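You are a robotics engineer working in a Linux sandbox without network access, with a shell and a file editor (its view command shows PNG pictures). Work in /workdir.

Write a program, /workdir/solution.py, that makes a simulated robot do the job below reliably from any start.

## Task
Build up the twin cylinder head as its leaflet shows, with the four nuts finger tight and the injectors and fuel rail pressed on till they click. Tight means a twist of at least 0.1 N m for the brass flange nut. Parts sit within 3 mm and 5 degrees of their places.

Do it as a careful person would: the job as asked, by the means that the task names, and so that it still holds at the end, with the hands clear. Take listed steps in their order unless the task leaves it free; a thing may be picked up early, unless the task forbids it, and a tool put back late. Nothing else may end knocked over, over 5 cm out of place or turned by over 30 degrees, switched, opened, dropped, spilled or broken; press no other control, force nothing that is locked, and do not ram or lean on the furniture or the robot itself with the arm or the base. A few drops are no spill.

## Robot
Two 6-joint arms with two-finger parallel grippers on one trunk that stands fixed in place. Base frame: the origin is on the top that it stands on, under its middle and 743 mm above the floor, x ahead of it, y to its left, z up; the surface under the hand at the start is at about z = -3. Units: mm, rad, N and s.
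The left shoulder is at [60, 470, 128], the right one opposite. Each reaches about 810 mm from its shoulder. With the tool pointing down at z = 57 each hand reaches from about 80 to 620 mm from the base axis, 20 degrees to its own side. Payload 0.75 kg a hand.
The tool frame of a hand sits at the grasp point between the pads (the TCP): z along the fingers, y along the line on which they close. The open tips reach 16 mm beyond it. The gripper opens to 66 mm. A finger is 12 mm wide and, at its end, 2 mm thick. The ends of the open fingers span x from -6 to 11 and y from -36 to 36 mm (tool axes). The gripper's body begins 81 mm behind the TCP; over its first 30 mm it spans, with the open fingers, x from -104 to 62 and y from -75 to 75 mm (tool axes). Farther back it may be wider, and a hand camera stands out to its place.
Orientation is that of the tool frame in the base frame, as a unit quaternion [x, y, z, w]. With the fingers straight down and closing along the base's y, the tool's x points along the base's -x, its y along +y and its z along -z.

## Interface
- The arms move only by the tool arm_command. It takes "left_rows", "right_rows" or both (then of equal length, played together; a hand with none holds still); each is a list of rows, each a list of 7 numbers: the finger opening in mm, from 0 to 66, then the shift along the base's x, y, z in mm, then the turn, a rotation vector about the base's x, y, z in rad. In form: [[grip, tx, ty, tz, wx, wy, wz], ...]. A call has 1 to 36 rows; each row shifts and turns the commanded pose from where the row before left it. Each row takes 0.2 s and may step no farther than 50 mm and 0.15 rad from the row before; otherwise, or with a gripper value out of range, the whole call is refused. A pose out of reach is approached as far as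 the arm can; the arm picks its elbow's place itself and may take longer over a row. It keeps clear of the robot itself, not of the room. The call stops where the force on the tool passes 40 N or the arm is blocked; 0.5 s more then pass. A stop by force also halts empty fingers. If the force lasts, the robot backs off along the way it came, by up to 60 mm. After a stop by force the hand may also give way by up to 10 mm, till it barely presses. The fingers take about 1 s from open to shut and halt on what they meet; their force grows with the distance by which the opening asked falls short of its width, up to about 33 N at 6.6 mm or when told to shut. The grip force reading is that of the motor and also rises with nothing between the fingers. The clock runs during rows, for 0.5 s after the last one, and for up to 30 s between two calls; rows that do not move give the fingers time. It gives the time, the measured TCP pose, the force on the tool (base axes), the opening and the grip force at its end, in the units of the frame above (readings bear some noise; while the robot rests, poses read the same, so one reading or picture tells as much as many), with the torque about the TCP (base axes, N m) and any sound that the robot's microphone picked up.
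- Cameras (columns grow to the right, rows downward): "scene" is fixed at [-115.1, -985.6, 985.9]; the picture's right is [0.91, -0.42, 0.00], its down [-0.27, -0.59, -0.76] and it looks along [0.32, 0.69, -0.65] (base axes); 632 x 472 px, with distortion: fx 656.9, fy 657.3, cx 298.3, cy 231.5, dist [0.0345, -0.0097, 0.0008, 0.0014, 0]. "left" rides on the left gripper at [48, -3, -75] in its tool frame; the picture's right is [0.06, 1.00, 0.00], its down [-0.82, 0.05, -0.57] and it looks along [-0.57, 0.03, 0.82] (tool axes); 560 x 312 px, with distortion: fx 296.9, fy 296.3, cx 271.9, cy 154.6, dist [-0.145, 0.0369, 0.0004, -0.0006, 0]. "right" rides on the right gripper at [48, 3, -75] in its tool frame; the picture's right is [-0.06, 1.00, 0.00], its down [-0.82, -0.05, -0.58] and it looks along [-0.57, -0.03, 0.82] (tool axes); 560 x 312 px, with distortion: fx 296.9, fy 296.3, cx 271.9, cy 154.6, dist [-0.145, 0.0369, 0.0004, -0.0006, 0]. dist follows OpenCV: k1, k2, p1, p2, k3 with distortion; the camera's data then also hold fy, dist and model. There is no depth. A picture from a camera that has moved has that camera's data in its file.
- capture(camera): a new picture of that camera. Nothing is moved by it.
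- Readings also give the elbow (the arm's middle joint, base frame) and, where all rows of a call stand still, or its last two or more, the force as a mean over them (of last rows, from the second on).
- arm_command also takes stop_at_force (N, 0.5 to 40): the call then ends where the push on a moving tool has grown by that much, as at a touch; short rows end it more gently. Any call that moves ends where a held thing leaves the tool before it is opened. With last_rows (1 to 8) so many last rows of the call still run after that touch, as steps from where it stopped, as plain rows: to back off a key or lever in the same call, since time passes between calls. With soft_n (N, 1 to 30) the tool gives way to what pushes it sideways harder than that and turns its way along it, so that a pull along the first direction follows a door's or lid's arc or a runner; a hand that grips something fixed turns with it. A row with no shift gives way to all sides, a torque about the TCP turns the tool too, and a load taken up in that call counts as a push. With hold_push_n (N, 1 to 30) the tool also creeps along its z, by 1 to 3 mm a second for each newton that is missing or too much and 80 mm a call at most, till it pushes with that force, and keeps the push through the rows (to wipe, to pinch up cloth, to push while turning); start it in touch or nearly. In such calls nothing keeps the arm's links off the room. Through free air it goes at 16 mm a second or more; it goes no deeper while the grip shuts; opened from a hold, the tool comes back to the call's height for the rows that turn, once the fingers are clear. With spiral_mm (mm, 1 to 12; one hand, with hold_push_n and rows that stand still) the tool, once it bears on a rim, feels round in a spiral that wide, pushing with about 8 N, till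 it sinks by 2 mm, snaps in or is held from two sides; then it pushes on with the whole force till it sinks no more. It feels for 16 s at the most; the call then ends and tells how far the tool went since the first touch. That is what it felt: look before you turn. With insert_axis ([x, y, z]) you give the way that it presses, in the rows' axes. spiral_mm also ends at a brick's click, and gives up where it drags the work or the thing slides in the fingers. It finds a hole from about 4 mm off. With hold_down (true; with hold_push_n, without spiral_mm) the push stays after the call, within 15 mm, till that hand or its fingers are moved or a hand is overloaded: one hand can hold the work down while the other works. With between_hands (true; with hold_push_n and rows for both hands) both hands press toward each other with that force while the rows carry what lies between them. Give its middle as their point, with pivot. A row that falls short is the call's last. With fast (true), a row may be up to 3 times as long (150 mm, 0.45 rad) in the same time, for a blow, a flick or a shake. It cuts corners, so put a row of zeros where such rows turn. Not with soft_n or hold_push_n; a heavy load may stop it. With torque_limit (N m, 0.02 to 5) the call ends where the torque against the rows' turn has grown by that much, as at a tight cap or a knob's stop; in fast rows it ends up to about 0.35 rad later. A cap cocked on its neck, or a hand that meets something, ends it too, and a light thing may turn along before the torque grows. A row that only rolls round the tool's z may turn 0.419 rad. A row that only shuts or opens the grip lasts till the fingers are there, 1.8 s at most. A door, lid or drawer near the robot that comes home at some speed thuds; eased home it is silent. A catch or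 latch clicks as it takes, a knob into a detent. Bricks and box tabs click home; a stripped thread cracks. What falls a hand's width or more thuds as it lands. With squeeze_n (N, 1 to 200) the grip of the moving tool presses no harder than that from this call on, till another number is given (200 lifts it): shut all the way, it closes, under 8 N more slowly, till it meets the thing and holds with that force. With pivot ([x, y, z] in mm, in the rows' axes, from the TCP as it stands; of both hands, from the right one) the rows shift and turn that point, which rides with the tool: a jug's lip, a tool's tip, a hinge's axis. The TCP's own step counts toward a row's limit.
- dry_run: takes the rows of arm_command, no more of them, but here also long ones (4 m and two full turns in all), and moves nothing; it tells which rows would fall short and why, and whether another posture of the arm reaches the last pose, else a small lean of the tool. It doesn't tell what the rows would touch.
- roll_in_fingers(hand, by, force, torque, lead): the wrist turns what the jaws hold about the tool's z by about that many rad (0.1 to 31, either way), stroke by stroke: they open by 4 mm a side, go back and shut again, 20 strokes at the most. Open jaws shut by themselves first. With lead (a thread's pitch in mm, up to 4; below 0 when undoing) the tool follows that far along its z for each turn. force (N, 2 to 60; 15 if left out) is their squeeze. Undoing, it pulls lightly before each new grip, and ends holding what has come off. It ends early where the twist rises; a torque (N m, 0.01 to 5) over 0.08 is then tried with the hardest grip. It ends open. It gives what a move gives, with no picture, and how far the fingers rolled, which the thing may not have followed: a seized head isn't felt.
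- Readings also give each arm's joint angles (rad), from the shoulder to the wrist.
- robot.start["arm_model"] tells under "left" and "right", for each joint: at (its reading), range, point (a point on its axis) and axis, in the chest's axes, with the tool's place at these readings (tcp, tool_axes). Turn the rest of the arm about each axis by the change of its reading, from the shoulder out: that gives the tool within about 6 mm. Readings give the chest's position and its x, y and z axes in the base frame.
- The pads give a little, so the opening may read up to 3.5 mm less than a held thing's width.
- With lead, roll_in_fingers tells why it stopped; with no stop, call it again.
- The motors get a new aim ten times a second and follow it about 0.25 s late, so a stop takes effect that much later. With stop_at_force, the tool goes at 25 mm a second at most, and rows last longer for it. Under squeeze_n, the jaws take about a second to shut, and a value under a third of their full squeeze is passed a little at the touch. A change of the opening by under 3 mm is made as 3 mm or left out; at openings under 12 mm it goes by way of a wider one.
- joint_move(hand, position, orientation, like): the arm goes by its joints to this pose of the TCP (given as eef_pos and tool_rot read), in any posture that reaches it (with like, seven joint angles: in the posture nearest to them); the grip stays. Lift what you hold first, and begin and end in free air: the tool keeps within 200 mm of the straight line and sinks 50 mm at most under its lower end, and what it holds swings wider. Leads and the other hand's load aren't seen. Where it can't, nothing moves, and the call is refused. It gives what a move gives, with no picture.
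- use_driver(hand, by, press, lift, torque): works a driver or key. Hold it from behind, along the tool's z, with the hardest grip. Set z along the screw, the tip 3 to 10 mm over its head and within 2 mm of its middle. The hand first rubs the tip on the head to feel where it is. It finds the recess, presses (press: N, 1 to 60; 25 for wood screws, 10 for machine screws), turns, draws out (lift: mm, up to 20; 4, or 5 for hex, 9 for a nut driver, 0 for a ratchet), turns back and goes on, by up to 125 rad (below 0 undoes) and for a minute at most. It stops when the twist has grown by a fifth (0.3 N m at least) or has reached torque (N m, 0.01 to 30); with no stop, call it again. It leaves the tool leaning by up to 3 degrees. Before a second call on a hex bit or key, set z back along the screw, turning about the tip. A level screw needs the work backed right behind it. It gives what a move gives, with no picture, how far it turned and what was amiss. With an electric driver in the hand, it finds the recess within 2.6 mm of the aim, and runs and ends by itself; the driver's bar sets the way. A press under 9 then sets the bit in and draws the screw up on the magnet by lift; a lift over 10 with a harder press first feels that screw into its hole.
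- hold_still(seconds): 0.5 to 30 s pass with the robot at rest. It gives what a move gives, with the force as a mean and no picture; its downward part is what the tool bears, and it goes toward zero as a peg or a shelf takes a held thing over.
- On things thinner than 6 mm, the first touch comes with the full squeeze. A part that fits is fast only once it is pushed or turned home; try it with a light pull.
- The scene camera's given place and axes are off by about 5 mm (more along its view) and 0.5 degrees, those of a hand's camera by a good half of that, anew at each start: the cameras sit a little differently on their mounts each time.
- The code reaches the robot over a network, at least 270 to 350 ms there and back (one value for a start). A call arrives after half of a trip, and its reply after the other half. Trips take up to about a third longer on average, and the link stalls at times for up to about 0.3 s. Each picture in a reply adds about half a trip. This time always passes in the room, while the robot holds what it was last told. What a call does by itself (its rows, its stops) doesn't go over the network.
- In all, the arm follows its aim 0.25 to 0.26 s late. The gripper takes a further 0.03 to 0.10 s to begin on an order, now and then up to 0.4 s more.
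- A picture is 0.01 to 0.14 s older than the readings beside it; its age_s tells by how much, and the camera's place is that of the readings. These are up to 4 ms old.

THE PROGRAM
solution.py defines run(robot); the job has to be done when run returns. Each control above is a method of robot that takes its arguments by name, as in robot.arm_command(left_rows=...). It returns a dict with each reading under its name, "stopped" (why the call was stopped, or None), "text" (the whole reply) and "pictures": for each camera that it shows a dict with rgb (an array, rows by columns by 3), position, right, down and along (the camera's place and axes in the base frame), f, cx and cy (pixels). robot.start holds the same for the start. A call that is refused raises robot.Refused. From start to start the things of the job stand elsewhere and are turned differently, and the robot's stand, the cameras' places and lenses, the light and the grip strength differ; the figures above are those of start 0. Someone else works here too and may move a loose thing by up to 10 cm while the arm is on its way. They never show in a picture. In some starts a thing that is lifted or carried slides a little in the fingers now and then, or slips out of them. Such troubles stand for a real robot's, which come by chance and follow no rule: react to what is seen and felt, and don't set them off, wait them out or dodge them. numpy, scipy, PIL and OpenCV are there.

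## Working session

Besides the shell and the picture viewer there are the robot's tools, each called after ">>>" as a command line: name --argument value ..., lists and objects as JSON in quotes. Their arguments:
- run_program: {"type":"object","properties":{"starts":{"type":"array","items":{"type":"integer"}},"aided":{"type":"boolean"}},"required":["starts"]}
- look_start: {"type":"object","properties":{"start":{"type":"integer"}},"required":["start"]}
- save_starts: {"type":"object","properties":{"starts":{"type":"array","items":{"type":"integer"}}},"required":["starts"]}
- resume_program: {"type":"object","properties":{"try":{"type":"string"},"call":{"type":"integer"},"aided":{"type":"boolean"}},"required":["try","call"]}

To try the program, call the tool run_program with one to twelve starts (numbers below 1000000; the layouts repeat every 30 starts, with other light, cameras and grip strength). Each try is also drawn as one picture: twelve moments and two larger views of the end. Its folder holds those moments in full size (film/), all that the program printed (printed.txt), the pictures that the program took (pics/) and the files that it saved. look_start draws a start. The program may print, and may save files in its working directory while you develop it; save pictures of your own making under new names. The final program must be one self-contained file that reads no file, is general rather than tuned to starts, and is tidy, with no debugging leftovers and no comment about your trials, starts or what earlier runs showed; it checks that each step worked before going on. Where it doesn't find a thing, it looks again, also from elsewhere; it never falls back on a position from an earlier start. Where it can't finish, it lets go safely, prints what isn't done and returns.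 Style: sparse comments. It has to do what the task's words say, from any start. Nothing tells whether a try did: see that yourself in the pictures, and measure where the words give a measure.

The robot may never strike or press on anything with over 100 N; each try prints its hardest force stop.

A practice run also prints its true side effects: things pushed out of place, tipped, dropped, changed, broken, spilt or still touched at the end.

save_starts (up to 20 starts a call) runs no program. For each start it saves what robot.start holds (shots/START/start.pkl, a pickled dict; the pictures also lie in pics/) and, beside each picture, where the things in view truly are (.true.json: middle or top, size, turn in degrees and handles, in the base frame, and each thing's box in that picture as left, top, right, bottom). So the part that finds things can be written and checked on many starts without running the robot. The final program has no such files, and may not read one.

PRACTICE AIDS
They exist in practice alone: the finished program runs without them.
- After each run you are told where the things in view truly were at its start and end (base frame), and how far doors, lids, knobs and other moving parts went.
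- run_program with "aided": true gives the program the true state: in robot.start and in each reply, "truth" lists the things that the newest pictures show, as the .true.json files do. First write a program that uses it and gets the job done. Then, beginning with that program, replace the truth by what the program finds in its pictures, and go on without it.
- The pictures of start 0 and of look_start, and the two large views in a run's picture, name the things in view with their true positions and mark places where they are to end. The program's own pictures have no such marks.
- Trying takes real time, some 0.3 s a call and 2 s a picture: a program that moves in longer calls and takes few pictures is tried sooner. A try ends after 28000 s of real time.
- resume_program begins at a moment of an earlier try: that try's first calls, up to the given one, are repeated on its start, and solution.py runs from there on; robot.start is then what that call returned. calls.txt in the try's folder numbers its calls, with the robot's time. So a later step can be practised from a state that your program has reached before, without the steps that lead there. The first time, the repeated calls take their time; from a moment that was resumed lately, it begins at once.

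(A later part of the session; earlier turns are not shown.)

```bash
cd /workdir && cat src/e_parts.py
```

```text
# ---------------------------------------------------------------- the parts

Grip = collections.namedtuple("Grip", "pose width cost seats shallow")
QUARTER = np.pi / 2
PLATE_Z, CAM_HEIGHT, STUD_TOP, STUD_X, PEDESTAL_Y = -67.0, 28.7, 55.0, 23.1, 94.0
PORT_X, PORT_Y, PORT_Z = MARKS[-1]
BORES = (-58.9, -21.0, 21.0, 58.9)


def rod(radius, start, end, sides=24):
    return apply(turn(1, QUARTER), lathe((radius, start), (radius, end), sides=sides))


def both(*values):
    return sorted({sign * value for value in values for sign in (1, -1)})


def block(x, y, z, chamfer):
    """Corners of a box with these half sizes and all its edges chamfered."""
    return np.vstack([grid(*[both(half) for half in np.array([x, y, z]) - chamfer * (1 - way)]) for way in np.eye(3)])


def head_shape(size):
    solids = [grid(both(49.4), both(111), [PLATE_Z, 0]), grid([-95.4, -49], both(69), [PLATE_Z, PORT_Z]),
              grid([-103, 69], both(133), [-DECK_HEIGHT, PLATE_Z])]
    for y in both(PEDESTAL_Y):
        solids.append(grid(both(31), [y - 8.3, y + 8.3], [0, CAM_HEIGHT]))
        solids += [lathe((4, CAM_HEIGHT), (4, STUD_TOP), sides=8) + [x, y, 0] for x in both(STUD_X)]
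    return Shape(size, [(solid, STEEL) for solid in solids], spacing=8)


def cradle_shape(size):
    vees = [grid([x - 6, x + 6], both(24), [0, 44]) for x in both(PEDESTAL_Y)]
    return Shape(size, [(solid, STEEL) for solid in [grid(both(117), both(31), [0, 3])] + vees], spacing=8)


class Kind:
    """What a sort of part looks like, how it may lie, how it is held and where it goes."""
    name, tone, symmetry, long_axis = "", STEEL, 1, 0
    enough, enough_seated = 0.3, 0.2  # likeness from which a fit is believed
    surround = 8.0  # width of the band round it that lacks its tone
    raised_rests, usual_rests, plain_rests = 0, 1, 3  # how many are off the bench, common, and told apart from afar
    lying = (4, 4, 1, 0.007, 0.007, 0.1)  # how far a guess of its pose may be off: along, across, up, and about these
    entry = release = 0.0  # heights over its seat at which it meets the head, and is let go
    weight = 0.0
    approaches = 4  # how many of the ways of coming at it may be used
    play = 3.0  # how far each finger opens to let it go
    tries = 4  # at setting it in, before it is put down and gripped anew
    stir, stir_above = (5.0, 4.5), 0.0  # the push down and aside that frees it, if caught so high over its place
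    askew = 0.12  # turn from its seat, as measured, at which it is set in anew

    def __init__(self, size):
        self.size = size
        self.entry, self.release, self.weight = size * self.entry, size * self.release, size ** 3 * self.weight
        self.twins = np.array([turn(2, 2 * np.pi * i / self.symmetry) for i in range(self.symmetry)])
        self.shape, self.seats, self.rests, self.grips = None, [], [], []

    def freedom(self, pose, spread=None):
        way = pose[:3, self.long_axis]
        return leeway(spread or self.lying, turn(2, np.arctan2(way[1], way[0]))[:3, :3])

    def polish(self, pictures, pose):
        """Improve a fitted pose by what is peculiar to the sort."""
        return pose

    def orient(self, pictures, pose):
        """Tell apart the ways of lying that look much alike."""
        return pose

    def add_rest(self, turned, gap=0.0):
        middle, low = apply(turned, self.shape.middle), apply(turned, self.shape.corners)[:, 2].min()
        self.rests.append(shift(-middle[0], -middle[1], gap * self.size - low) @ turned)

    def add_seat(self, x, y, z, yaw=0.0):
        self.seats.append(shift(*(self.size * np.array([x, y, z]))) @ turn(2, yaw))

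    def add_grips(self, point, width, depth, leans, yaw=0.0, sway=0.0, cost=0.0, seats=False, offset=TIP_X):
        """Grips with the fingertips reaching depth beyond a point, leaned about the line on which they close."""
        base = shift(*(self.size * np.array(point))) @ turn(2, yaw) @ turn(0, sway)
        for lean, flip in itertools.product(leans, (0, np.pi)):
            pose = base @ turn(1, lean) @ DOWN @ turn(2, flip) @ shift(-offset, 0, depth - TIP_Z)
            self.grips.append(Grip(pose, width * self.size, cost, seats, depth < 0))


class Stand(Kind):
    """The bolted block with two holes, which is only to be kept clear of."""
    enough = 0.5

    def __init__(self, size):
        super().__init__(size)
        holes = [(shift(x, 0, 17.5), 7.3) for x in both(28.5)]
        self.shape = Shape(size, [(grid(both(50), both(17.3), [0, 17.5]), STEEL)], holes, 4)
        self.add_rest(np.eye(4))


class Tappet(Kind):
    name, symmetry, enough, entry, release = "tappet", 24, 0.4, 16.0, 5.5
    plain_rests, tries, lying = 2, 2, (4, 4, 1, 0.007, 0.007, 0.02)

    def __init__(self, size):
        super().__init__(size)
        self.shape = Shape(size, [(lathe((15.85, 0), (15.85, 25.5)), STEEL)], [(shift(z=26), 12.7)], 2.5)
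        for tilt in 0, QUARTER, np.pi:
            self.add_rest(turn(1, tilt))
        for y in BORES:
            self.add_seat(0, y, -16)
        self.add_grips((0, 0, 18), 31.7, 5, (0, 0.2, 0.4, 0.6), seats=True)
        self.add_grips((0, 0, 14), 31.7, 5, QUARTER * np.array([0.5, 1, 1.5, 2]))


class Camshaft(Kind):
    name, surround, entry, release = "camshaft", 0.0, 16.0, -1.0
    raised_rests, usual_rests, plain_rests, lying = 1, 2, 2, (4, 4, 3, 0.2, 0.03, 0.05)
    weight, approaches, play, askew, stir_above = 5.0, 2, 8.0, 0.07, 7.0

    def __init__(self, size):
        super().__init__(size)
        solids = [(rod(10.45, -125, 116.3), DARK), (rod(31.5, -140.2, -124.6), DARK),
                  (rod(15.8, -108.7, -104.4), STEEL), (rod(12.5, -104.4, -84.2), STEEL),
                  (rod(15.8, -84.2, -80.2), STEEL), (rod(12.5, 85, 108.1), STEEL)]
        for x, nose in zip(BORES, (-0.89, 0.89, -1.51, 1.51)):
            lobe = np.vstack([rod(15.75, x - 6.85, x + 6.85), rod(6.45, x - 6.85, x + 6.85) + 17 * EZ])
            solids.append((apply(turn(0, nose), lobe), STEEL))
        self.shape = Shape(size, solids, spacing=4)
        self.add_rest(np.eye(4), 8)
        for roll in 0, 0.55, -0.7, 2.75, -2.55:
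            self.add_rest(turn(1, 0.078) @ turn(0, roll))
        self.add_seat(0, 0, CAM_HEIGHT, -QUARTER)
        # Pinched across two lobes, with the fingertips on the shaft, it hangs in balance; by one lobe, it may droop.
        for lean in np.arange(-20, 22) * 0.15:
            self.add_grips((-40, 0, 0), 51.6, -10.45 * size, [lean], QUARTER, seats=abs(lean) < 0.8)
        for (x, side), sway in itertools.product(zip(BORES, (-1, 1)), (0.38, 0.62)):
            self.add_grips((x, 0, 0), 32, 8, both(0, 0.25, 0.5), sway=side * sway, cost=10 * size ** 8, seats=True)

    def orient(self, pictures, pose):
        def on_lobe(points):
            return (abs(points[:, 0]) < 70 * self.size) & (norm(points[:, 1:]) > 14 * self.size)

        poses = [pose @ turn(0, roll) for roll in np.arange(36) * np.pi / 18]
        merits = [sum(crispness(self.shape, picture, rolled, on_lobe) for picture in pictures) for rolled in poses]
        return poses[np.argmax(merits)] if max(merits) > 1.1 * merits[0] else pose

    def polish(self, pictures, pose):
        def on_nose(points):
            return abs(norm(points[:, 1:]) / self.size - 21) < 4.5

        rolls = np.linspace(-0.4, 0.4, 41)
        merits = sum(np.array([crispness(self.shape, picture, pose @ turn(0, roll), on_nose) for roll in rolls])
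                     for picture in pictures)
        return pose @ turn(0, np.average(rolls, weights=np.exp(60 * merits - 12 * rolls ** 2)))


class Cap(Kind):
    name, symmetry, enough, entry, release = "cap", 2, 0.45, STUD_TOP - CAM_HEIGHT, 10.0
    approaches = 6

    def __init__(self, size):
        super().__init__(size)
        end = lathe((8.95, 0), (8.95, 18.7))
        self.shape = Shape(size, [(np.vstack([end + 23 * EX, end - 23 * EX]), STEEL)],
                           [(shift(x, 0, 18.7), 4.55) for x in both(STUD_X)], 2.5)
        for tilt in 0, QUARTER, np.pi:
            self.add_rest(turn(0, tilt))
        for y in both(PEDESTAL_Y):
            self.add_seat(0, y, CAM_HEIGHT)
        for sway in both(0, 0.15, 0.3):
            self.add_grips((0, 0, 14), 17.9, 6, (0, 0.2, 0.4), sway=sway, cost=12 * abs(sway), seats=abs(sway) < 0.2)
            self.add_grips((0, 0, 14), 17.9, 6, (0.6, 0.8), sway=sway, cost=4 * abs(sway))


class Nut(Kind):
    name, tone, symmetry, enough, entry, release = "nut", BRASS, 6, 0.24, 7.6, 7.6
    approaches = 6

    def __init__(self, size):
        super().__init__(size)
        solids = [(lathe((8.45, 0), (8.45, 1.2)), BRASS), (lathe((7.3, 1.2), (7.3, 12.7), sides=6), BRASS)]
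        self.shape = Shape(size, solids, [(shift(z=12.7), 4.45), (DOWN, 4.45)], 1.2)
        for tilt in 0, 1.77, np.pi:
            self.add_rest(turn(0, tilt))
        for y, x in itertools.product(both(PEDESTAL_Y), both(STUD_X)):
            self.add_seat(x, y, CAM_HEIGHT + 18.7)
        self.add_grips((0, 0, 9), 12.7, 4.5, [0], seats=True, offset=0)
        self.add_grips((0, 0, 9), 12.7, 3, (0.3, 0.55, 0.785))


class Injector(Kind):
    name, tone, long_axis, enough, entry, release = "injector", GREEN, 2, 0.22, 16.0, 2.0
    usual_rests, stir, lying = 2, (10.0, 1.5), (4, 4, 1.5, 0.015, 0.015, 0.1)

    def __init__(self, size):
        super().__init__(size)
        seals = [(lathe((6.75, z - 0.9), (6.75, z + 0.9)), DARK) for z in (7, 60.9)]
        self.shape = Shape(size, [(lathe((9.7, 15.8), (10.6, 17.2), (10.6, 44.3), (8.05, 52)), GREEN),
                                  (lathe((5.15, 0), (6.6, 2), (6.6, 64.3), (5.15, 66.3)), STEEL),
                                  (grid([5, 19], both(5.45), [35.9, 47.7]), DARK)] + seals, spacing=2.5)
        for roll in both(QUARTER):
            self.add_rest(turn(1, QUARTER) @ turn(2, roll))
        for y in both(PORT_Y):
            self.add_seat(PORT_X, y, PORT_Z - 16, np.pi)
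        self.add_grips((4.2, 0, 41.5), 29.6, 6, both(0, 0.25), QUARTER, seats=True)
        for skew in both(0, 0.15, 0.3):
            self.add_grips((4.2, 0, 41.5), 29.6, 6, both(0.8, 0.95, 1.15, 1.35, QUARTER, 1.9, 2.2), QUARTER + skew,
                           cost=3 * abs(skew))
            self.add_grips((0, 0, 23), 21.2, 5.5, both(1.35, QUARTER, 1.9, 2.2), QUARTER + skew, cost=1)
            self.add_grips((0, 0, 58), 13.2, 5, both(0.95, 1.25, QUARTER), QUARTER + skew, cost=5)

    def orient(self, pictures, pose):
        def merit(fit):
            connector = [crispness(self.shape, p, fit, lambda points: points[:, 0] > 11.5 * self.size) for p in pictures]
            return likeness(self.shape, pictures, fit) * (0.3 + np.mean(connector)) * (1.15 if fit is pose else 1)

        waist = shift(z=32 * self.size)
        turns = [[waist @ turn(axis, np.pi) @ inv(waist)] for axis in range(3)]
        if abs(pose[2, 2]) > 0.8:
            turns = [[turn(2, yaw) for yaw in sector] for sector in np.arange(24).reshape(6, 4) * np.pi / 12]
        return max([pose] + [locate(self, pictures, pose @ np.array(some), 5)[1] for some in turns], key=merit)


class Rail(Kind):
    name, tone, symmetry, enough_seated, entry, release = "fuel rail", RED, 2, 0.4, 12.0, 2.0

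    def __init__(self, size):
        super().__init__(size)
        cups = [(lathe((11, -19.8), (11, -7)) + x * EX, RED) for x in both(PORT_Y)]
        self.shape = Shape(size, [(block(61.8, 9, 8.1, 2.6), RED), (rod(6.5, -70.2, 70.2, 6), BRASS)] + cups,
                           [(shift(x, 0, -19.8) @ DOWN, 7.3) for x in both(PORT_Y)], 3.5)
        for tilt in 1.69, 0, np.pi:
            self.add_rest(turn(0, tilt))
        self.add_seat(PORT_X, 0, 22.5, QUARTER)
        for sway in both(0, 0.12, 0.24, 0.36):
            cost = 8 * abs(sway)
            self.add_grips((0, 0, 0), 16, 4.5, both(0, 0.25, 0.5, 0.7), sway=sway - QUARTER, cost=cost, seats=not sway)
            self.add_grips((0, 0, 0), 18, 5, (0, 0.3, 0.6), sway=sway, cost=cost, seats=not sway)
```

```bash
cd /workdir && cat src/h_job.py | sed -n 1,300p
```

```text
# ---------------------------------------------------------------- the job

# Heading, reach and lean of the looks over the bench; roll, lean and sway of the looks at the head.
LOOKOUTS = [(1.2, 560, .55), (0.8, 570, .6), (0.35, 570, .6), (-0.1, 560, .55), (-0.3, 400, .55), (0.25, 400, .55),
            (0.8, 400, .55), (1.33, 400, .55), (1.45, 290, .4), (0.65, 290, .4), (-0.15, 290, .4)]
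HEAD_VIEWS = [(2.5, .6, 0), (1.4, .3, -.3), (1.4, .7, .3), (0, .5, 0), (0, -.1, .3), (0, .1, -.3), (-1.4, .2, .2),
              (-1.4, .7, -.2)]
NUDGES = np.vstack([np.zeros((2, 3)), ring(1.3, 4)])
STROKE, PITCH, FINGER_TIGHT = 5 * np.pi / 3, 1.25, 0.2
CLICK_FORCES = (10, 15, 19, 23, 26, 29, 32)


class Job:
    def __init__(self, robot):
        self.robot = robot
        self.arms = [Arm(robot, hand) for hand in SIDE]
        self.arm = self.arms[1]  # the one at work; the other is parked
        self.head = Head()
        self.kinds, self.parts, self.phantoms = [], [], []
        self.survey = self.room = None
        self.failures = []  # the moves that went wrong at the present seat
        self.held = self.sag = None  # in the tool's frame: the part in hand, and where down was when it was taken

    # -------- getting about

    def park(self):
        self.travel(self.arm.posture(self.arm.around(0.2, 280, 330), 0, 0.2), OPEN)

    def use(self, arm):
        if arm is not self.arm:
            self.park()
            self.arm = arm

    def travel(self, goal, grip=None, part=None):
        """Swing to a pose by the shortest way that keeps clear of things."""
        arm, kin = self.arm, self.arm.kin
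        q = arm.solve(goal) if alike(arm.pose, goal, 50, 0.5) else kin.solve(goal)
        path = arm.swing([q])
        if self.room:
            load = finger_points(max(arm.gap, grip or 0))
            if part:
                load = np.vstack([load, apply(self.held, part.kind.shape.corners[::3])])
            ways = [arm.swing([kin.raised(arm.q, height, reach), kin.raised(q, height, reach), q], 0.7 if part else 1)
                    for height, reach in itertools.product((0, 130, 180, 230, 300), (600, 420))]
            poses = [np.array([kin.read_pose(q + kin.error[kin.joint_rows]) for q in [arm.q] + way]) for way in ways]
            costs = [len(way) + self.room.way_cost(way, load) for way in poses]
            path = ways[np.argmin(np.add(costs, [max(map(kin.hemmed, way)) for way in ways]))]
        arm.follow(path, grip)

    # -------- finding things

    def view_head(self):
        arm, pictures = self.arm, []
        for roll, lean, sway in HEAD_VIEWS:
            for extra in np.arange(0, 0.8, 0.1):
                posture = arm.posture(self.head.at(-10)[:3, 3], roll, lean + extra, sway)
                views = [arm.view(posture, distance, 0.42) for distance in range(170, 400, 10)]
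                view = next((view for view in views if view[2, 3] > 190), None)
                if view is not None and arm.kin.strain(view) < np.inf and abs(arm.kin.solve(view)[5] - roll) < 1.5:
                    self.travel(view)
                    pictures.append(arm.look())
                    if self.head.observe(pictures[-1], search=True):
                        self.head.adjust()
                    break
        return pictures

    def explore(self):
        """Look over the bench with both hands, calibrate the arms on the head and find the parts."""
        head, seen = self.head, []
        for arm, lookouts in zip(self.arms, (LOOKOUTS, LOOKOUTS[::-1])):
            self.use(arm)
            pictures = [Picture(self.robot.start["pictures"][arm.hand], arm.kin)]
            for heading, reach, lean in lookouts:
                self.travel(arm.posture(arm.around(heading, reach, 330), 2.85, lean))
                pictures.append(arm.look())
            spots = grid(np.arange(100, 520, 15), np.arange(-500, 320, 15), [0])
            arm.kin.mat = np.median(np.vstack([sample(p.smooth, p.project(spots))[p.sees(spots)] for p in pictures]), 0)
            head.tips[arm.kin] = pictures[0], finger_tips(pictures)
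            for heading, reach, roll in itertools.product((0.9, 1.2), (520, 430), (2.0, 0.0)):
                if any([head.observe(picture, search=True) for picture in pictures]):
                    break
                self.travel(arm.posture(arm.around(heading, reach, 290), roll, 0.45))
                pictures.append(arm.look())
            if head.state is None:
                raise Setback("the cylinder head wasn't found")
            head.adjust(4)
            self.travel(arm.posture(arm.around(1.0, 400, 330), 2.85, 0.3))
            pictures += self.view_head()
            self.travel(arm.posture(arm.around(1.0, 400, 330), -1, 0.3))
            seen += pictures
            head.recheck(seen)
        self.survey = Survey(head, seen)
        self.kinds = [kind(head.size) for kind in (Tappet, Camshaft, Cap, Nut, Injector, Rail)]
        for kind in self.kinds:
            self.adopt(kind, self.survey.find(kind, kind.rests[:kind.usual_rests]), kind.enough)
        self.map_room()

    def map_room(self):
        self.room = Room(self.survey, self.parts, [arm.kin.shoulder for arm in self.arms])

    def missing(self, kind):
        return len(kind.seats) - sum(part.kind is kind for part in self.parts)

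    def adopt(self, kind, found, enough):
        """Take the best finds that aren't known parts for the missing ones."""
        def belief(find):
            middle = apply(find[1], kind.shape.middle)
            taken = self.room.taken(apply(find[1], kind.shape.faces[:, :3])) if self.room else 0
            return find[0] * (1 - 0.6 * taken) * 0.75 ** sum(norm(middle - phantom) < 12 for phantom in self.phantoms)

        for find in sorted(found, key=belief, reverse=True):
            new = Part(kind, find[1])
            if self.missing(kind) and belief(find) > enough and all(norm(new.middle - p.middle) > 15 for p in self.parts):
                self.parts.append(new)

    def seek(self, kind, near):
        """Look for missing parts from where the spot is best seen, then from everywhere else."""
        spots = np.r_[near[:2], self.head.bench] + np.vstack([ring(radius, 8) for radius in (20, 60, 100)])
        lookouts, wanted = [p for p in self.survey.pictures if p.tool[2, 3] > 250], np.ones(len(spots))
        pictures = []
        self.room.update(self.parts)
        for count, enough in (3, kind.enough), (5, kind.enough), (len(lookouts) - 8, 0.5 * kind.enough):
            batch = []
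            for _ in range(count):
                batch.append(max(lookouts, key=lambda p: wanted @ p.sees(spots)))
                lookouts.remove(batch[-1])
                wanted *= 1 - 0.6 * batch[-1].sees(spots)
            for arm in sorted(self.arms, key=lambda arm: arm is not self.arm):
                for lookout in (p for p in self.survey.pictures if p in batch and p.kin is arm.kin):
                    self.use(arm)
                    self.travel(lookout.tool, OPEN)
                    pictures.append(arm.look())
            earlier = self.survey if norm(near[:2] - self.head.pose[:2, 3]) < 170 or len(pictures) > 8 else None
            self.adopt(kind, Survey(self.head, pictures).find(kind, kind.rests[:kind.plain_rests], earlier), enough)
            if not self.missing(kind):
                return

    def lose(self, part):
        self.parts.remove(part)
        raise Setback("it wasn't where it should be")

    def spot(self, part, reach):
        """Measure a lying part from where the hand is."""
        kind = part.kind
        round_ = kind.symmetry > 6 and abs(part.pose[2, 2]) > 0.9
        yaws = [0] if round_ else np.array(both(0, 3, 6) if reach > 8 else both(0, 1.5)) / kind.shape.radius
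        pictures = [self.arm.look()]
        score, pose = locate(kind, pictures, [part.turned(yaw) for yaw in yaws], reach)
        if score < kind.enough * (0.75 if reach > 8 else 0.4):
            self.phantoms.append(part.middle)
            self.lose(part)
        part.pose = kind.polish(pictures, kind.orient(pictures, pose))

    # -------- picking up and putting down

    def feel(self, part):
        """See how the part sits in the fingers by now."""
        if self.arm.gap < 6:
            raise Slip("it slipped out of the fingers")
        picture = self.arm.look()
        part.pose = locate_held(part.kind.shape, picture, picture.tool @ self.held, self.sag)
        self.held = inv(picture.tool) @ part.pose

    def check_hold(self, part, grip, overlap):
        self.feel(part)
        slide = between(np.eye(4), self.held @ grip.pose)
        if slide[2] > overlap or norm(slide[:3]) > 12 or norm(slide[3:]) > 0.4:
            raise Setback("it slid too far in the fingers")

    def grasp(self, part, tool, grip):
        arm, kind = self.arm, part.kind
        arm.set_grip(0)
        # The fingers bring it into line between them; along them it stays as it lay.
        offset = (inv(arm.pose) @ tool)[:3, 3] * [1, 0, 1]
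        picture = arm.look()
        pose = locate_gripped(kind.shape, picture, picture.tool @ shift(*offset) @ inv(grip.pose))
        square = -4 < arm.gap - grip.width < 2.5 and likeness(kind.shape, [picture], pose) > 0.12
        if not square or (grip.shallow and offset[2] > 2):
            arm.set_grip(grip.width + 2 * PLAY)
            raise Setback("the fingers didn't close on it squarely")
        part.pose = kind.polish([picture], pose)
        self.held, self.sag = inv(picture.tool) @ part.pose, -picture.tool[2, :3]
        arm.bear(kind.weight)

    def pick(self, part, move):
        """Take the part up; False if it lies so much otherwise than thought that the move needs planning again."""
        arm, planned = self.arm, move.source @ move.grip.pose @ shift(y=move.approach.aside)
        hand = inv(part.pose) @ planned
        self.travel(planned @ shift(z=-HOVER), move.grip.width + 30)
        self.spot(part, 16)
        if not alike(planned, part.pose @ hand, 5, 0.15):
            return False
        arm.glide(part.pose @ hand @ shift(z=-NEAR), grip=move.grip.width + 2 * move.approach.play)
        self.spot(part, 4)
        if not alike(planned, part.pose @ hand, 12, 0.5):
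            return False
        tool = part.pose @ hand
        arm.settle(tool @ shift(z=-NEAR), 1.5, 3)
        ready = tool @ shift(z=-2.5 * move.grip.shallow)
        for short in 1.5, 0, -1:
            arm.glide(ready @ shift(z=-short), 8, free=False)
            if norm(between(arm.pose, ready)[:3]) < 5:
                break
        else:
            raise Setback("the fingers didn't get round it")
        arm.settle(ready, 0.8, 1 + move.grip.shallow)
        if move.grip.shallow:
            arm.glide(tool @ shift(z=0.7), 2, free=False)
        self.grasp(part, tool, move.grip)
        lifted = arm.kin.lifted(arm.pose)
        for _ in range(4):
            arm.glide(lifted, 8)
            if arm.pose[2, 3] > lifted[2, 3] - 8:
                return True
        raise Setback("it couldn't be lifted")

    def bring(self, part, move, target, rise):
        """Carry the part to over a target and see that it still sits well in the fingers."""
        part.clicks = sum(arm.clicks for arm in self.arms)
        if part.kind.weight:
            self.check_hold(part, move.grip, 2.5 if move.grip.shallow else 12)
        self.travel(shift(z=rise + 25) @ target @ inv(self.held), part=part)
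        self.check_hold(part, move.grip, 12)

    def sink(self, part, target, rise):
        """Work the part down from rise over a target, a little at a time; False where it stays caught."""
        def offset():
            return apply(arm.pose @ self.held - target, part.kind.shape.middle)

        arm, height, stalls, caught = self.arm, rise + 1, 0, False
        while stalls < 2:
            base = target @ inv(self.held) if height > rise - 4 else shift(z=-height) @ arm.pose
            wanted = max(height - (4 if caught else 7), -1 - 2 * stalls)
            arm.glide(shift(z=wanted) @ base, 3, free=False)
            caught = offset()[2] > max(wanted + 2.5, 3)
            if caught and offset()[2] > part.kind.stir_above:
                arm.stir(*np.multiply(part.kind.stir, 1 + 0.4 * stalls))
            if offset()[2] < 3:
                self.feel(part)
            last, height = height, offset()[2]
            if norm(offset()[:2]) > 5:
                return False
            if height < 3:
                return True
            stalls += height > last - 1.5
        if isinstance(part.kind, Rail):
            # Its cups bind on the injectors unless it is free to find its own way.
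            arm.set_grip(arm.gap + 5)
            arm.glide(target @ inv(self.held), 3, free=False)
            if offset()[2] < 4.5:
                return True
            arm.set_grip(0)
        return False

    def lower(self, part, move):
        """Set the part into its place on the head; where it catches, try again a little beside."""
        arm, rise = self.arm, part.kind.entry - part.kind.release
        self.bring(part, move, move.target, rise)
        for nudge in [NUDGES[0], *np.roll(NUDGES[1:], -len(self.failures), 0)][:part.kind.tries]:
            goal = shift(*nudge) @ move.target @ inv(self.held)
            arm.glide(shift(z=rise + 5) @ goal, 10)
            arm.settle(shift(z=rise + 4) @ goal, 0.5, 2)
            if self.sink(part, shift(*nudge) @ move.target, rise):
                part.pose = move.target
                return
            arm.glide(shift(z=rise + 6) @ goal, 6, free=False)
            self.feel(part)
        raise Setback("it wouldn't go into its place")

    def let_go(self, play):
        arm = self.arm
        self.held = None
        if arm.payload:
            arm.bear(0)
            arm.relax()
        arm.set_grip(arm.gap + 2 * play + 1.5)
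        arm.glide(arm.pose @ shift(z=-NEAR), 8)
        away = [shift(z=up) @ arm.pose @ shift(z=NEAR - HOVER + up) for up in (0, 15, HOVER - NEAR)]
        arm.glide(next((pose for pose in away if arm.kin.strain(pose) < np.inf), away[0]), grip=arm.grip + 16)

    def put_down(self, part, target):
        self.arm.glide(shift(z=4) @ target @ inv(self.held), 10)
        self.arm.glide(target @ inv(self.held), 2, free=False)
        part.pose = target
        self.let_go(part.kind.play)

    def hover(self, tools, grip):
        """Go to over whichever of these tool poses an arm reaches best, and return that one."""
        tools = np.array(tools)
        costs = np.array([arm.kin.strain(tools) + (arm is not self.arm) for arm in self.arms])
        a, t = np.unravel_index(costs.argmin(), costs.shape)
        self.use(self.arms[a])
        self.travel(tools[t] @ shift(z=-40), grip)
        return tools[t]

    def look_round(self, part):
        """Pictures of a part from where the hand is, and from well aside of that."""
        arm, first = self.arm, self.arm.look()
        top = np.r_[part.middle[:2], apply(part.pose, part.kind.shape.corners)[:, 2].max()]
        views = np.array([arm.posture(top, roll, lean) @ shift(z=-back)
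```

```bash
cd /workdir && cat src/h_job.py | sed -n 300,562p
```

```text
        views = np.array([arm.posture(top, roll, lean) @ shift(z=-back)
                          for roll, lean, back in grid(both(0, 0.9, 1.8, 2.7), (0, 0.25, 0.5), (HOVER, 70, 85))])
        sights = scatter(views, arm.kin.mount[None, :3, 3])[:, 0] - top
        self.room.update(self.parts)
        costs = 10 * unit(sights) @ unit(first.eye - top) + norm(sights) / 20 + arm.kin.strain(views)
        self.travel(views[np.argmin(costs + self.room.air_costs(views, finger_points(arm.gap)))])
        return [first, arm.look()]

    def inspect(self, part, seat, leniency=1):
        """See that a part which was let go over its seat sits in it."""
        kind, middle = part.kind, shift(*part.kind.shape.middle)
        twin = min(seat @ kind.twins, key=lambda twin: norm(between(twin, part.pose)[3:]))
        score, part.pose = locate_seated(kind, self.look_round(part), twin)
        miss, part.seat = between(twin @ middle, part.pose @ middle), None
        if score < kind.enough_seated:
            self.lose(part)
        if norm(miss[:3]) > 4.5 or norm(miss[3:5 if kind.symmetry > 2 else 6]) > kind.askew * leniency:
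            raise Setback("it doesn't sit right")
        part.seat = seat

    # -------- clicking home

    def clicked(self, part):
        return sum(arm.clicks for arm in self.arms) > part.clicks

    def press_till_click(self, part):
        for force in CLICK_FORCES:
            if self.clicked(part) or self.arm.press(-force * EZ):
                break
        self.arm.relax()

    def fingertips_on(self, kind, seat):
        """Poses of the shut hand on the top of a seated part."""
        top = seat @ shift(z=kind.shape.corners[:, 2].max() + kind.release)
        return [top @ turn(2, yaw) @ DOWN @ shift(-TIP_X, 0, -TIP_Z) for yaw in both(QUARTER)]

    def click_home(self, part):
        for _ in range(2):
            if self.clicked(part):
                return
            tool = self.hover(self.fingertips_on(part.kind, part.seat), 0)
            arm = self.arm
            arm.glide(shift(z=7) @ tool)
            arm.settle(shift(z=6) @ tool, 1, 2)
            arm.glide(shift(z=-3) @ tool, 3, free=False)
            self.press_till_click(part)
            arm.glide(arm.pose @ shift(z=-NEAR), 8, free=False)
            arm.glide(arm.pose @ shift(z=NEAR - HOVER), grip=45)
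            self.inspect(part, part.seat)
        if not self.clicked(part):
            part.seat = None
            raise Setback("it didn't click")

    # -------- nuts

    def over_stud(self, seat, arm):
        """Poses of a nut on the tip of its stud with the wrist wound back, upright or leaned a little for reach."""
        point = seat[:3, 3] + self.head.size * Nut.entry * EZ
        return [arm.posture(point, -arm.kin.side * STROKE / 2, lean) @ DOWN for lean in (0, 0.025, 0.05, 0.075)]

    def stud_top(self, kind, seat):
        tops = np.array(self.over_stud(seat, self.arm))
        return tops[np.argmin(self.arm.kin.strain(shift(z=6) @ tops @ kind.grips[0].pose) + np.arange(len(tops)))]

    def start_nut(self, part, move, seat):
        """Set the nut on its stud and turn it till a light pull shows that the thread has taken."""
        arm, top = self.arm, self.stud_top(part.kind, seat)
        self.bring(part, move, top @ DOWN @ shift(*-self.held[:3, 3]) @ self.held, 0)
        for nudge in NUDGES:
            goal = top @ DOWN
            goal[:3, 3] += nudge - goal[:3, :3] @ self.held[:3, 3]
            arm.glide(shift(z=5) @ goal, 10)
            arm.settle(shift(z=4) @ goal, 0.5, 2)
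            arm.glide(shift(z=-2) @ goal, 2, free=False)
            if not arm.twist(STROKE, 1.0, torque_limit=FINGER_TIGHT):
                low = arm.pose[2, 3]
                for _ in range(2):
                    arm.press(5 * EZ)
                if arm.pose[2, 3] < low + 2:
                    arm.relax()
                    part.seat, self.held = seat, None
                    return
                arm.glide(shift(z=8) @ arm.pose)
            arm.twist(arm.kin.side * (arm.kin.solve(goal)[5] - arm.aim[5]))
            self.feel(part)
        raise Setback("the thread didn't take")

    def sight_nut(self, part):
        """See how far down its stud the nut is, and how it is turned."""
        kind = part.kind
        poses = [part.seat @ shift(z=z) @ turn(2, yaw)
                 for z in np.arange(0, kind.entry + 1, 2) for yaw in np.arange(6) * np.pi / 18]
        score, part.pose = locate(kind, [self.arm.look()], poses, 1.5, (0.6, 0.6, 1.5, 0.01, 0.01, 0.1))
        if score < kind.enough:
            self.lose(part)

    def run_down(self, part):
        """Turn a started nut, stroke by stroke, till it is finger tight twice over."""
        arm, grip, top, tight = self.arm, part.kind.grips[0], self.stud_top(part.kind, part.seat), 0
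        for _ in range(16):
            arm.set_grip(grip.width + 2 * PLAY)
            if tight:
                arm.glide(shift(z=14) @ arm.pose)
            arm.twist(-STROKE / 2 - arm.kin.side * arm.q[5])
            self.sight_nut(part)
            yaw = (between(top, part.pose)[5] + 0.8) % (np.pi / 3) - 0.8
            # Spinning needs the nut on the wrist's axis; tightening needs it in the middle of the pads.
            tool = top @ turn(2, yaw)
            tool[:3, 3] = part.pose[:3, 3]
            tool = tool @ grip.pose @ shift(-TIP_X * tight)
            if arm.pose[2, 3] > tool[2, 3] + 8:
                arm.glide(shift(z=11) @ tool)
                arm.glide(shift(z=1) @ tool, 6, free=False)
            arm.settle(tool, 0.8, 1.0)
            arm.set_grip(0)
            try:
                angle = 1.5 if tight else STROKE / 2 - arm.kin.side * arm.q[5]
                feed = PITCH * self.head.size * angle / (2 * np.pi)
                stopped = arm.twist(angle, feed, 0.1 if tight else 0.41, torque_limit=FINGER_TIGHT) or ""
                tight = tight + 1 if "torque" in stopped else int(bool(stopped))
            except Slip:
                tight = 1
            if tight == 2 and part.pose[2, 3] < part.seat[2, 3] + 3:
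                return self.let_go(part.kind.play)
            tight = min(tight, 1)
        if part.pose[2, 3] > top[2, 3] - 2:
            part.seat = None
        raise Setback("it didn't come tight")

    # -------- step by step

    def choose(self, kind, seat):
        """The loose part that is best brought to a seat, and its next move."""
        goals, perches = [shift(z=kind.release) @ seat], []
        if isinstance(kind, Nut):
            goals = [top for arm in self.arms for top in self.over_stud(seat, arm)]
        if isinstance(kind, Injector):
            perches = [goals[0] @ turn(2, yaw) for yaw in np.arange(1, 24) * np.pi / 12]
        options = []
        for part in self.parts:
            if part.kind is kind and part.seat is None:
                self.room.update([other for other in self.parts if other is not part])
                move = self.room.plan(self.arms, part, goals, perches, self.failures)
                at_seat = norm(part.middle - apply(seat, kind.shape.middle)) < 30
                options.append((move.cost + (move.arm is not self.arm) - 1000 * at_seat, len(options), part, move))
        if not options or min(options)[0] == np.inf:
            raise Setback("it is out of reach" if options else "it wasn't found")
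        return min(options)[2:]

    def carry(self, part, move, seat):
        """Make one move with a part: to its seat, or to where it can be gripped anew."""
        self.room.update(self.parts)
        self.use(move.arm)
        if not self.pick(part, move):
            return
        self.room.update([other for other in self.parts if other is not part])
        if norm(move.target[:2, 3] - seat[:2, 3]) > 1:
            self.bring(part, move, move.target, 0)
            self.put_down(part, move.target)
        elif isinstance(part.kind, Nut):
            self.start_nut(part, move, seat)
        else:
            self.lower(part, move)
            if isinstance(part.kind, Injector) and move.seats:
                self.press_till_click(part)
            if isinstance(part.kind, Camshaft):
                self.arm.press(-8 * EZ)  # let go on a bearing's flank, it would roll
            self.let_go(part.kind.play)
            if move.seats:
                self.inspect(part, seat, 1 + len(self.failures) // 3)

    def fasten(self, part):
        self.room.update(self.parts)
        if isinstance(part.kind, Nut):
            self.run_down(part)
        if isinstance(part.kind, (Injector, Rail)):
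            self.click_home(part)
        part.done = True

    def recover(self, part, move, seat, slipped):
        """Put back what is still in hand, get clear, and see whether what fell has gone into its seat."""
        arm = self.arm
        arm.relax()
        if self.held is None:
            return self.let_go(part.kind.play)
        if not slipped:
            arm.glide(shift(z=25) @ arm.pose, 8, free=False)
            self.travel(arm.kin.lifted(move.source @ inv(self.held)), part=part)
            return self.put_down(part, move.source)
        part.pose = arm.pose @ self.held
        self.let_go(part.kind.play)
        if norm(part.pose[:2, 3] - seat[:2, 3]) < 15:
            self.hover(self.fingertips_on(part.kind, seat), 45)
            part.seat = seat
            if not isinstance(part.kind, Nut):
                self.inspect(part, seat)
        elif norm(part.pose[:3, 3] - move.source[:3, 3]) < 50:
            part.pose = move.source
        else:
            self.parts.remove(part)

    def install(self, kind, seat):
        """Fill one seat, starting over after a setback."""
        near, troubles, self.failures = seat[:3, 3], ["it kept moving"], []
        for _ in range(30):
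            part, move = next((part for part in self.parts if np.array_equal(part.seat, seat)), None), None
            try:
                if not part:
                    if self.missing(kind):
                        self.seek(kind, near)
                    part, move = self.choose(kind, seat)
                    self.carry(part, move, seat)
                if part.seat is not None:
                    return self.fasten(part)
            except Setback as setback:
                near, slipped = self.arm.pose[:3, 3], isinstance(setback, Slip)
                troubles.append(setback)
                if move and not slipped:
                    self.failures.append(move)
                for _ in range(3 if part else 0):
                    try:
                        self.recover(part, move, seat, slipped)
                    except Setback as further:
                        slipped = isinstance(further, Slip)
                    if self.held is None:
                        break
                if len(troubles) > 8 or self.held is not None:
                    break
        raise Setback(f"{kind.name}: {troubles[-1]}")

    def build(self):
        self.explore()
        for kind in self.kinds:
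            # The seats farthest from where the parts lie come first, so that no hand reaches over a fitted one.
            side = sum(part.middle[1] for part in self.parts if part.kind is kind)
            for seat in sorted(kind.seats, key=lambda seat: side * seat[1, 3]):
                self.install(kind, self.head.pose @ seat)

    def retire(self):
        """Set down whatever is still in hand, and get out of the way."""
        arm, height = self.arm, np.inf
        if self.held is not None:
            arm.relax()
            while arm.pose[2, 3] < height - 4:
                height = arm.pose[2, 3]
                arm.glide(shift(z=-10) @ arm.pose, 3, free=False)
            self.let_go(PLAY)
        self.park()

    def undone(self):
        counts = [(kind, sum(part.kind is kind and part.done for part in self.parts)) for kind in self.kinds]
        return [f"{len(kind.seats) - done} x {kind.name}" for kind, done in counts if done < len(kind.seats)]


def run(robot):
    job = Job(robot)
    try:
        job.build()
        print("The cylinder head is built up.")
    except Exception as trouble:
        print(f"Stopped ({trouble}). Not fitted: {', '.join(job.undone()) or 'all parts'}.")
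    with contextlib.suppress(Setback, robot.Refused):
        job.retire()
```

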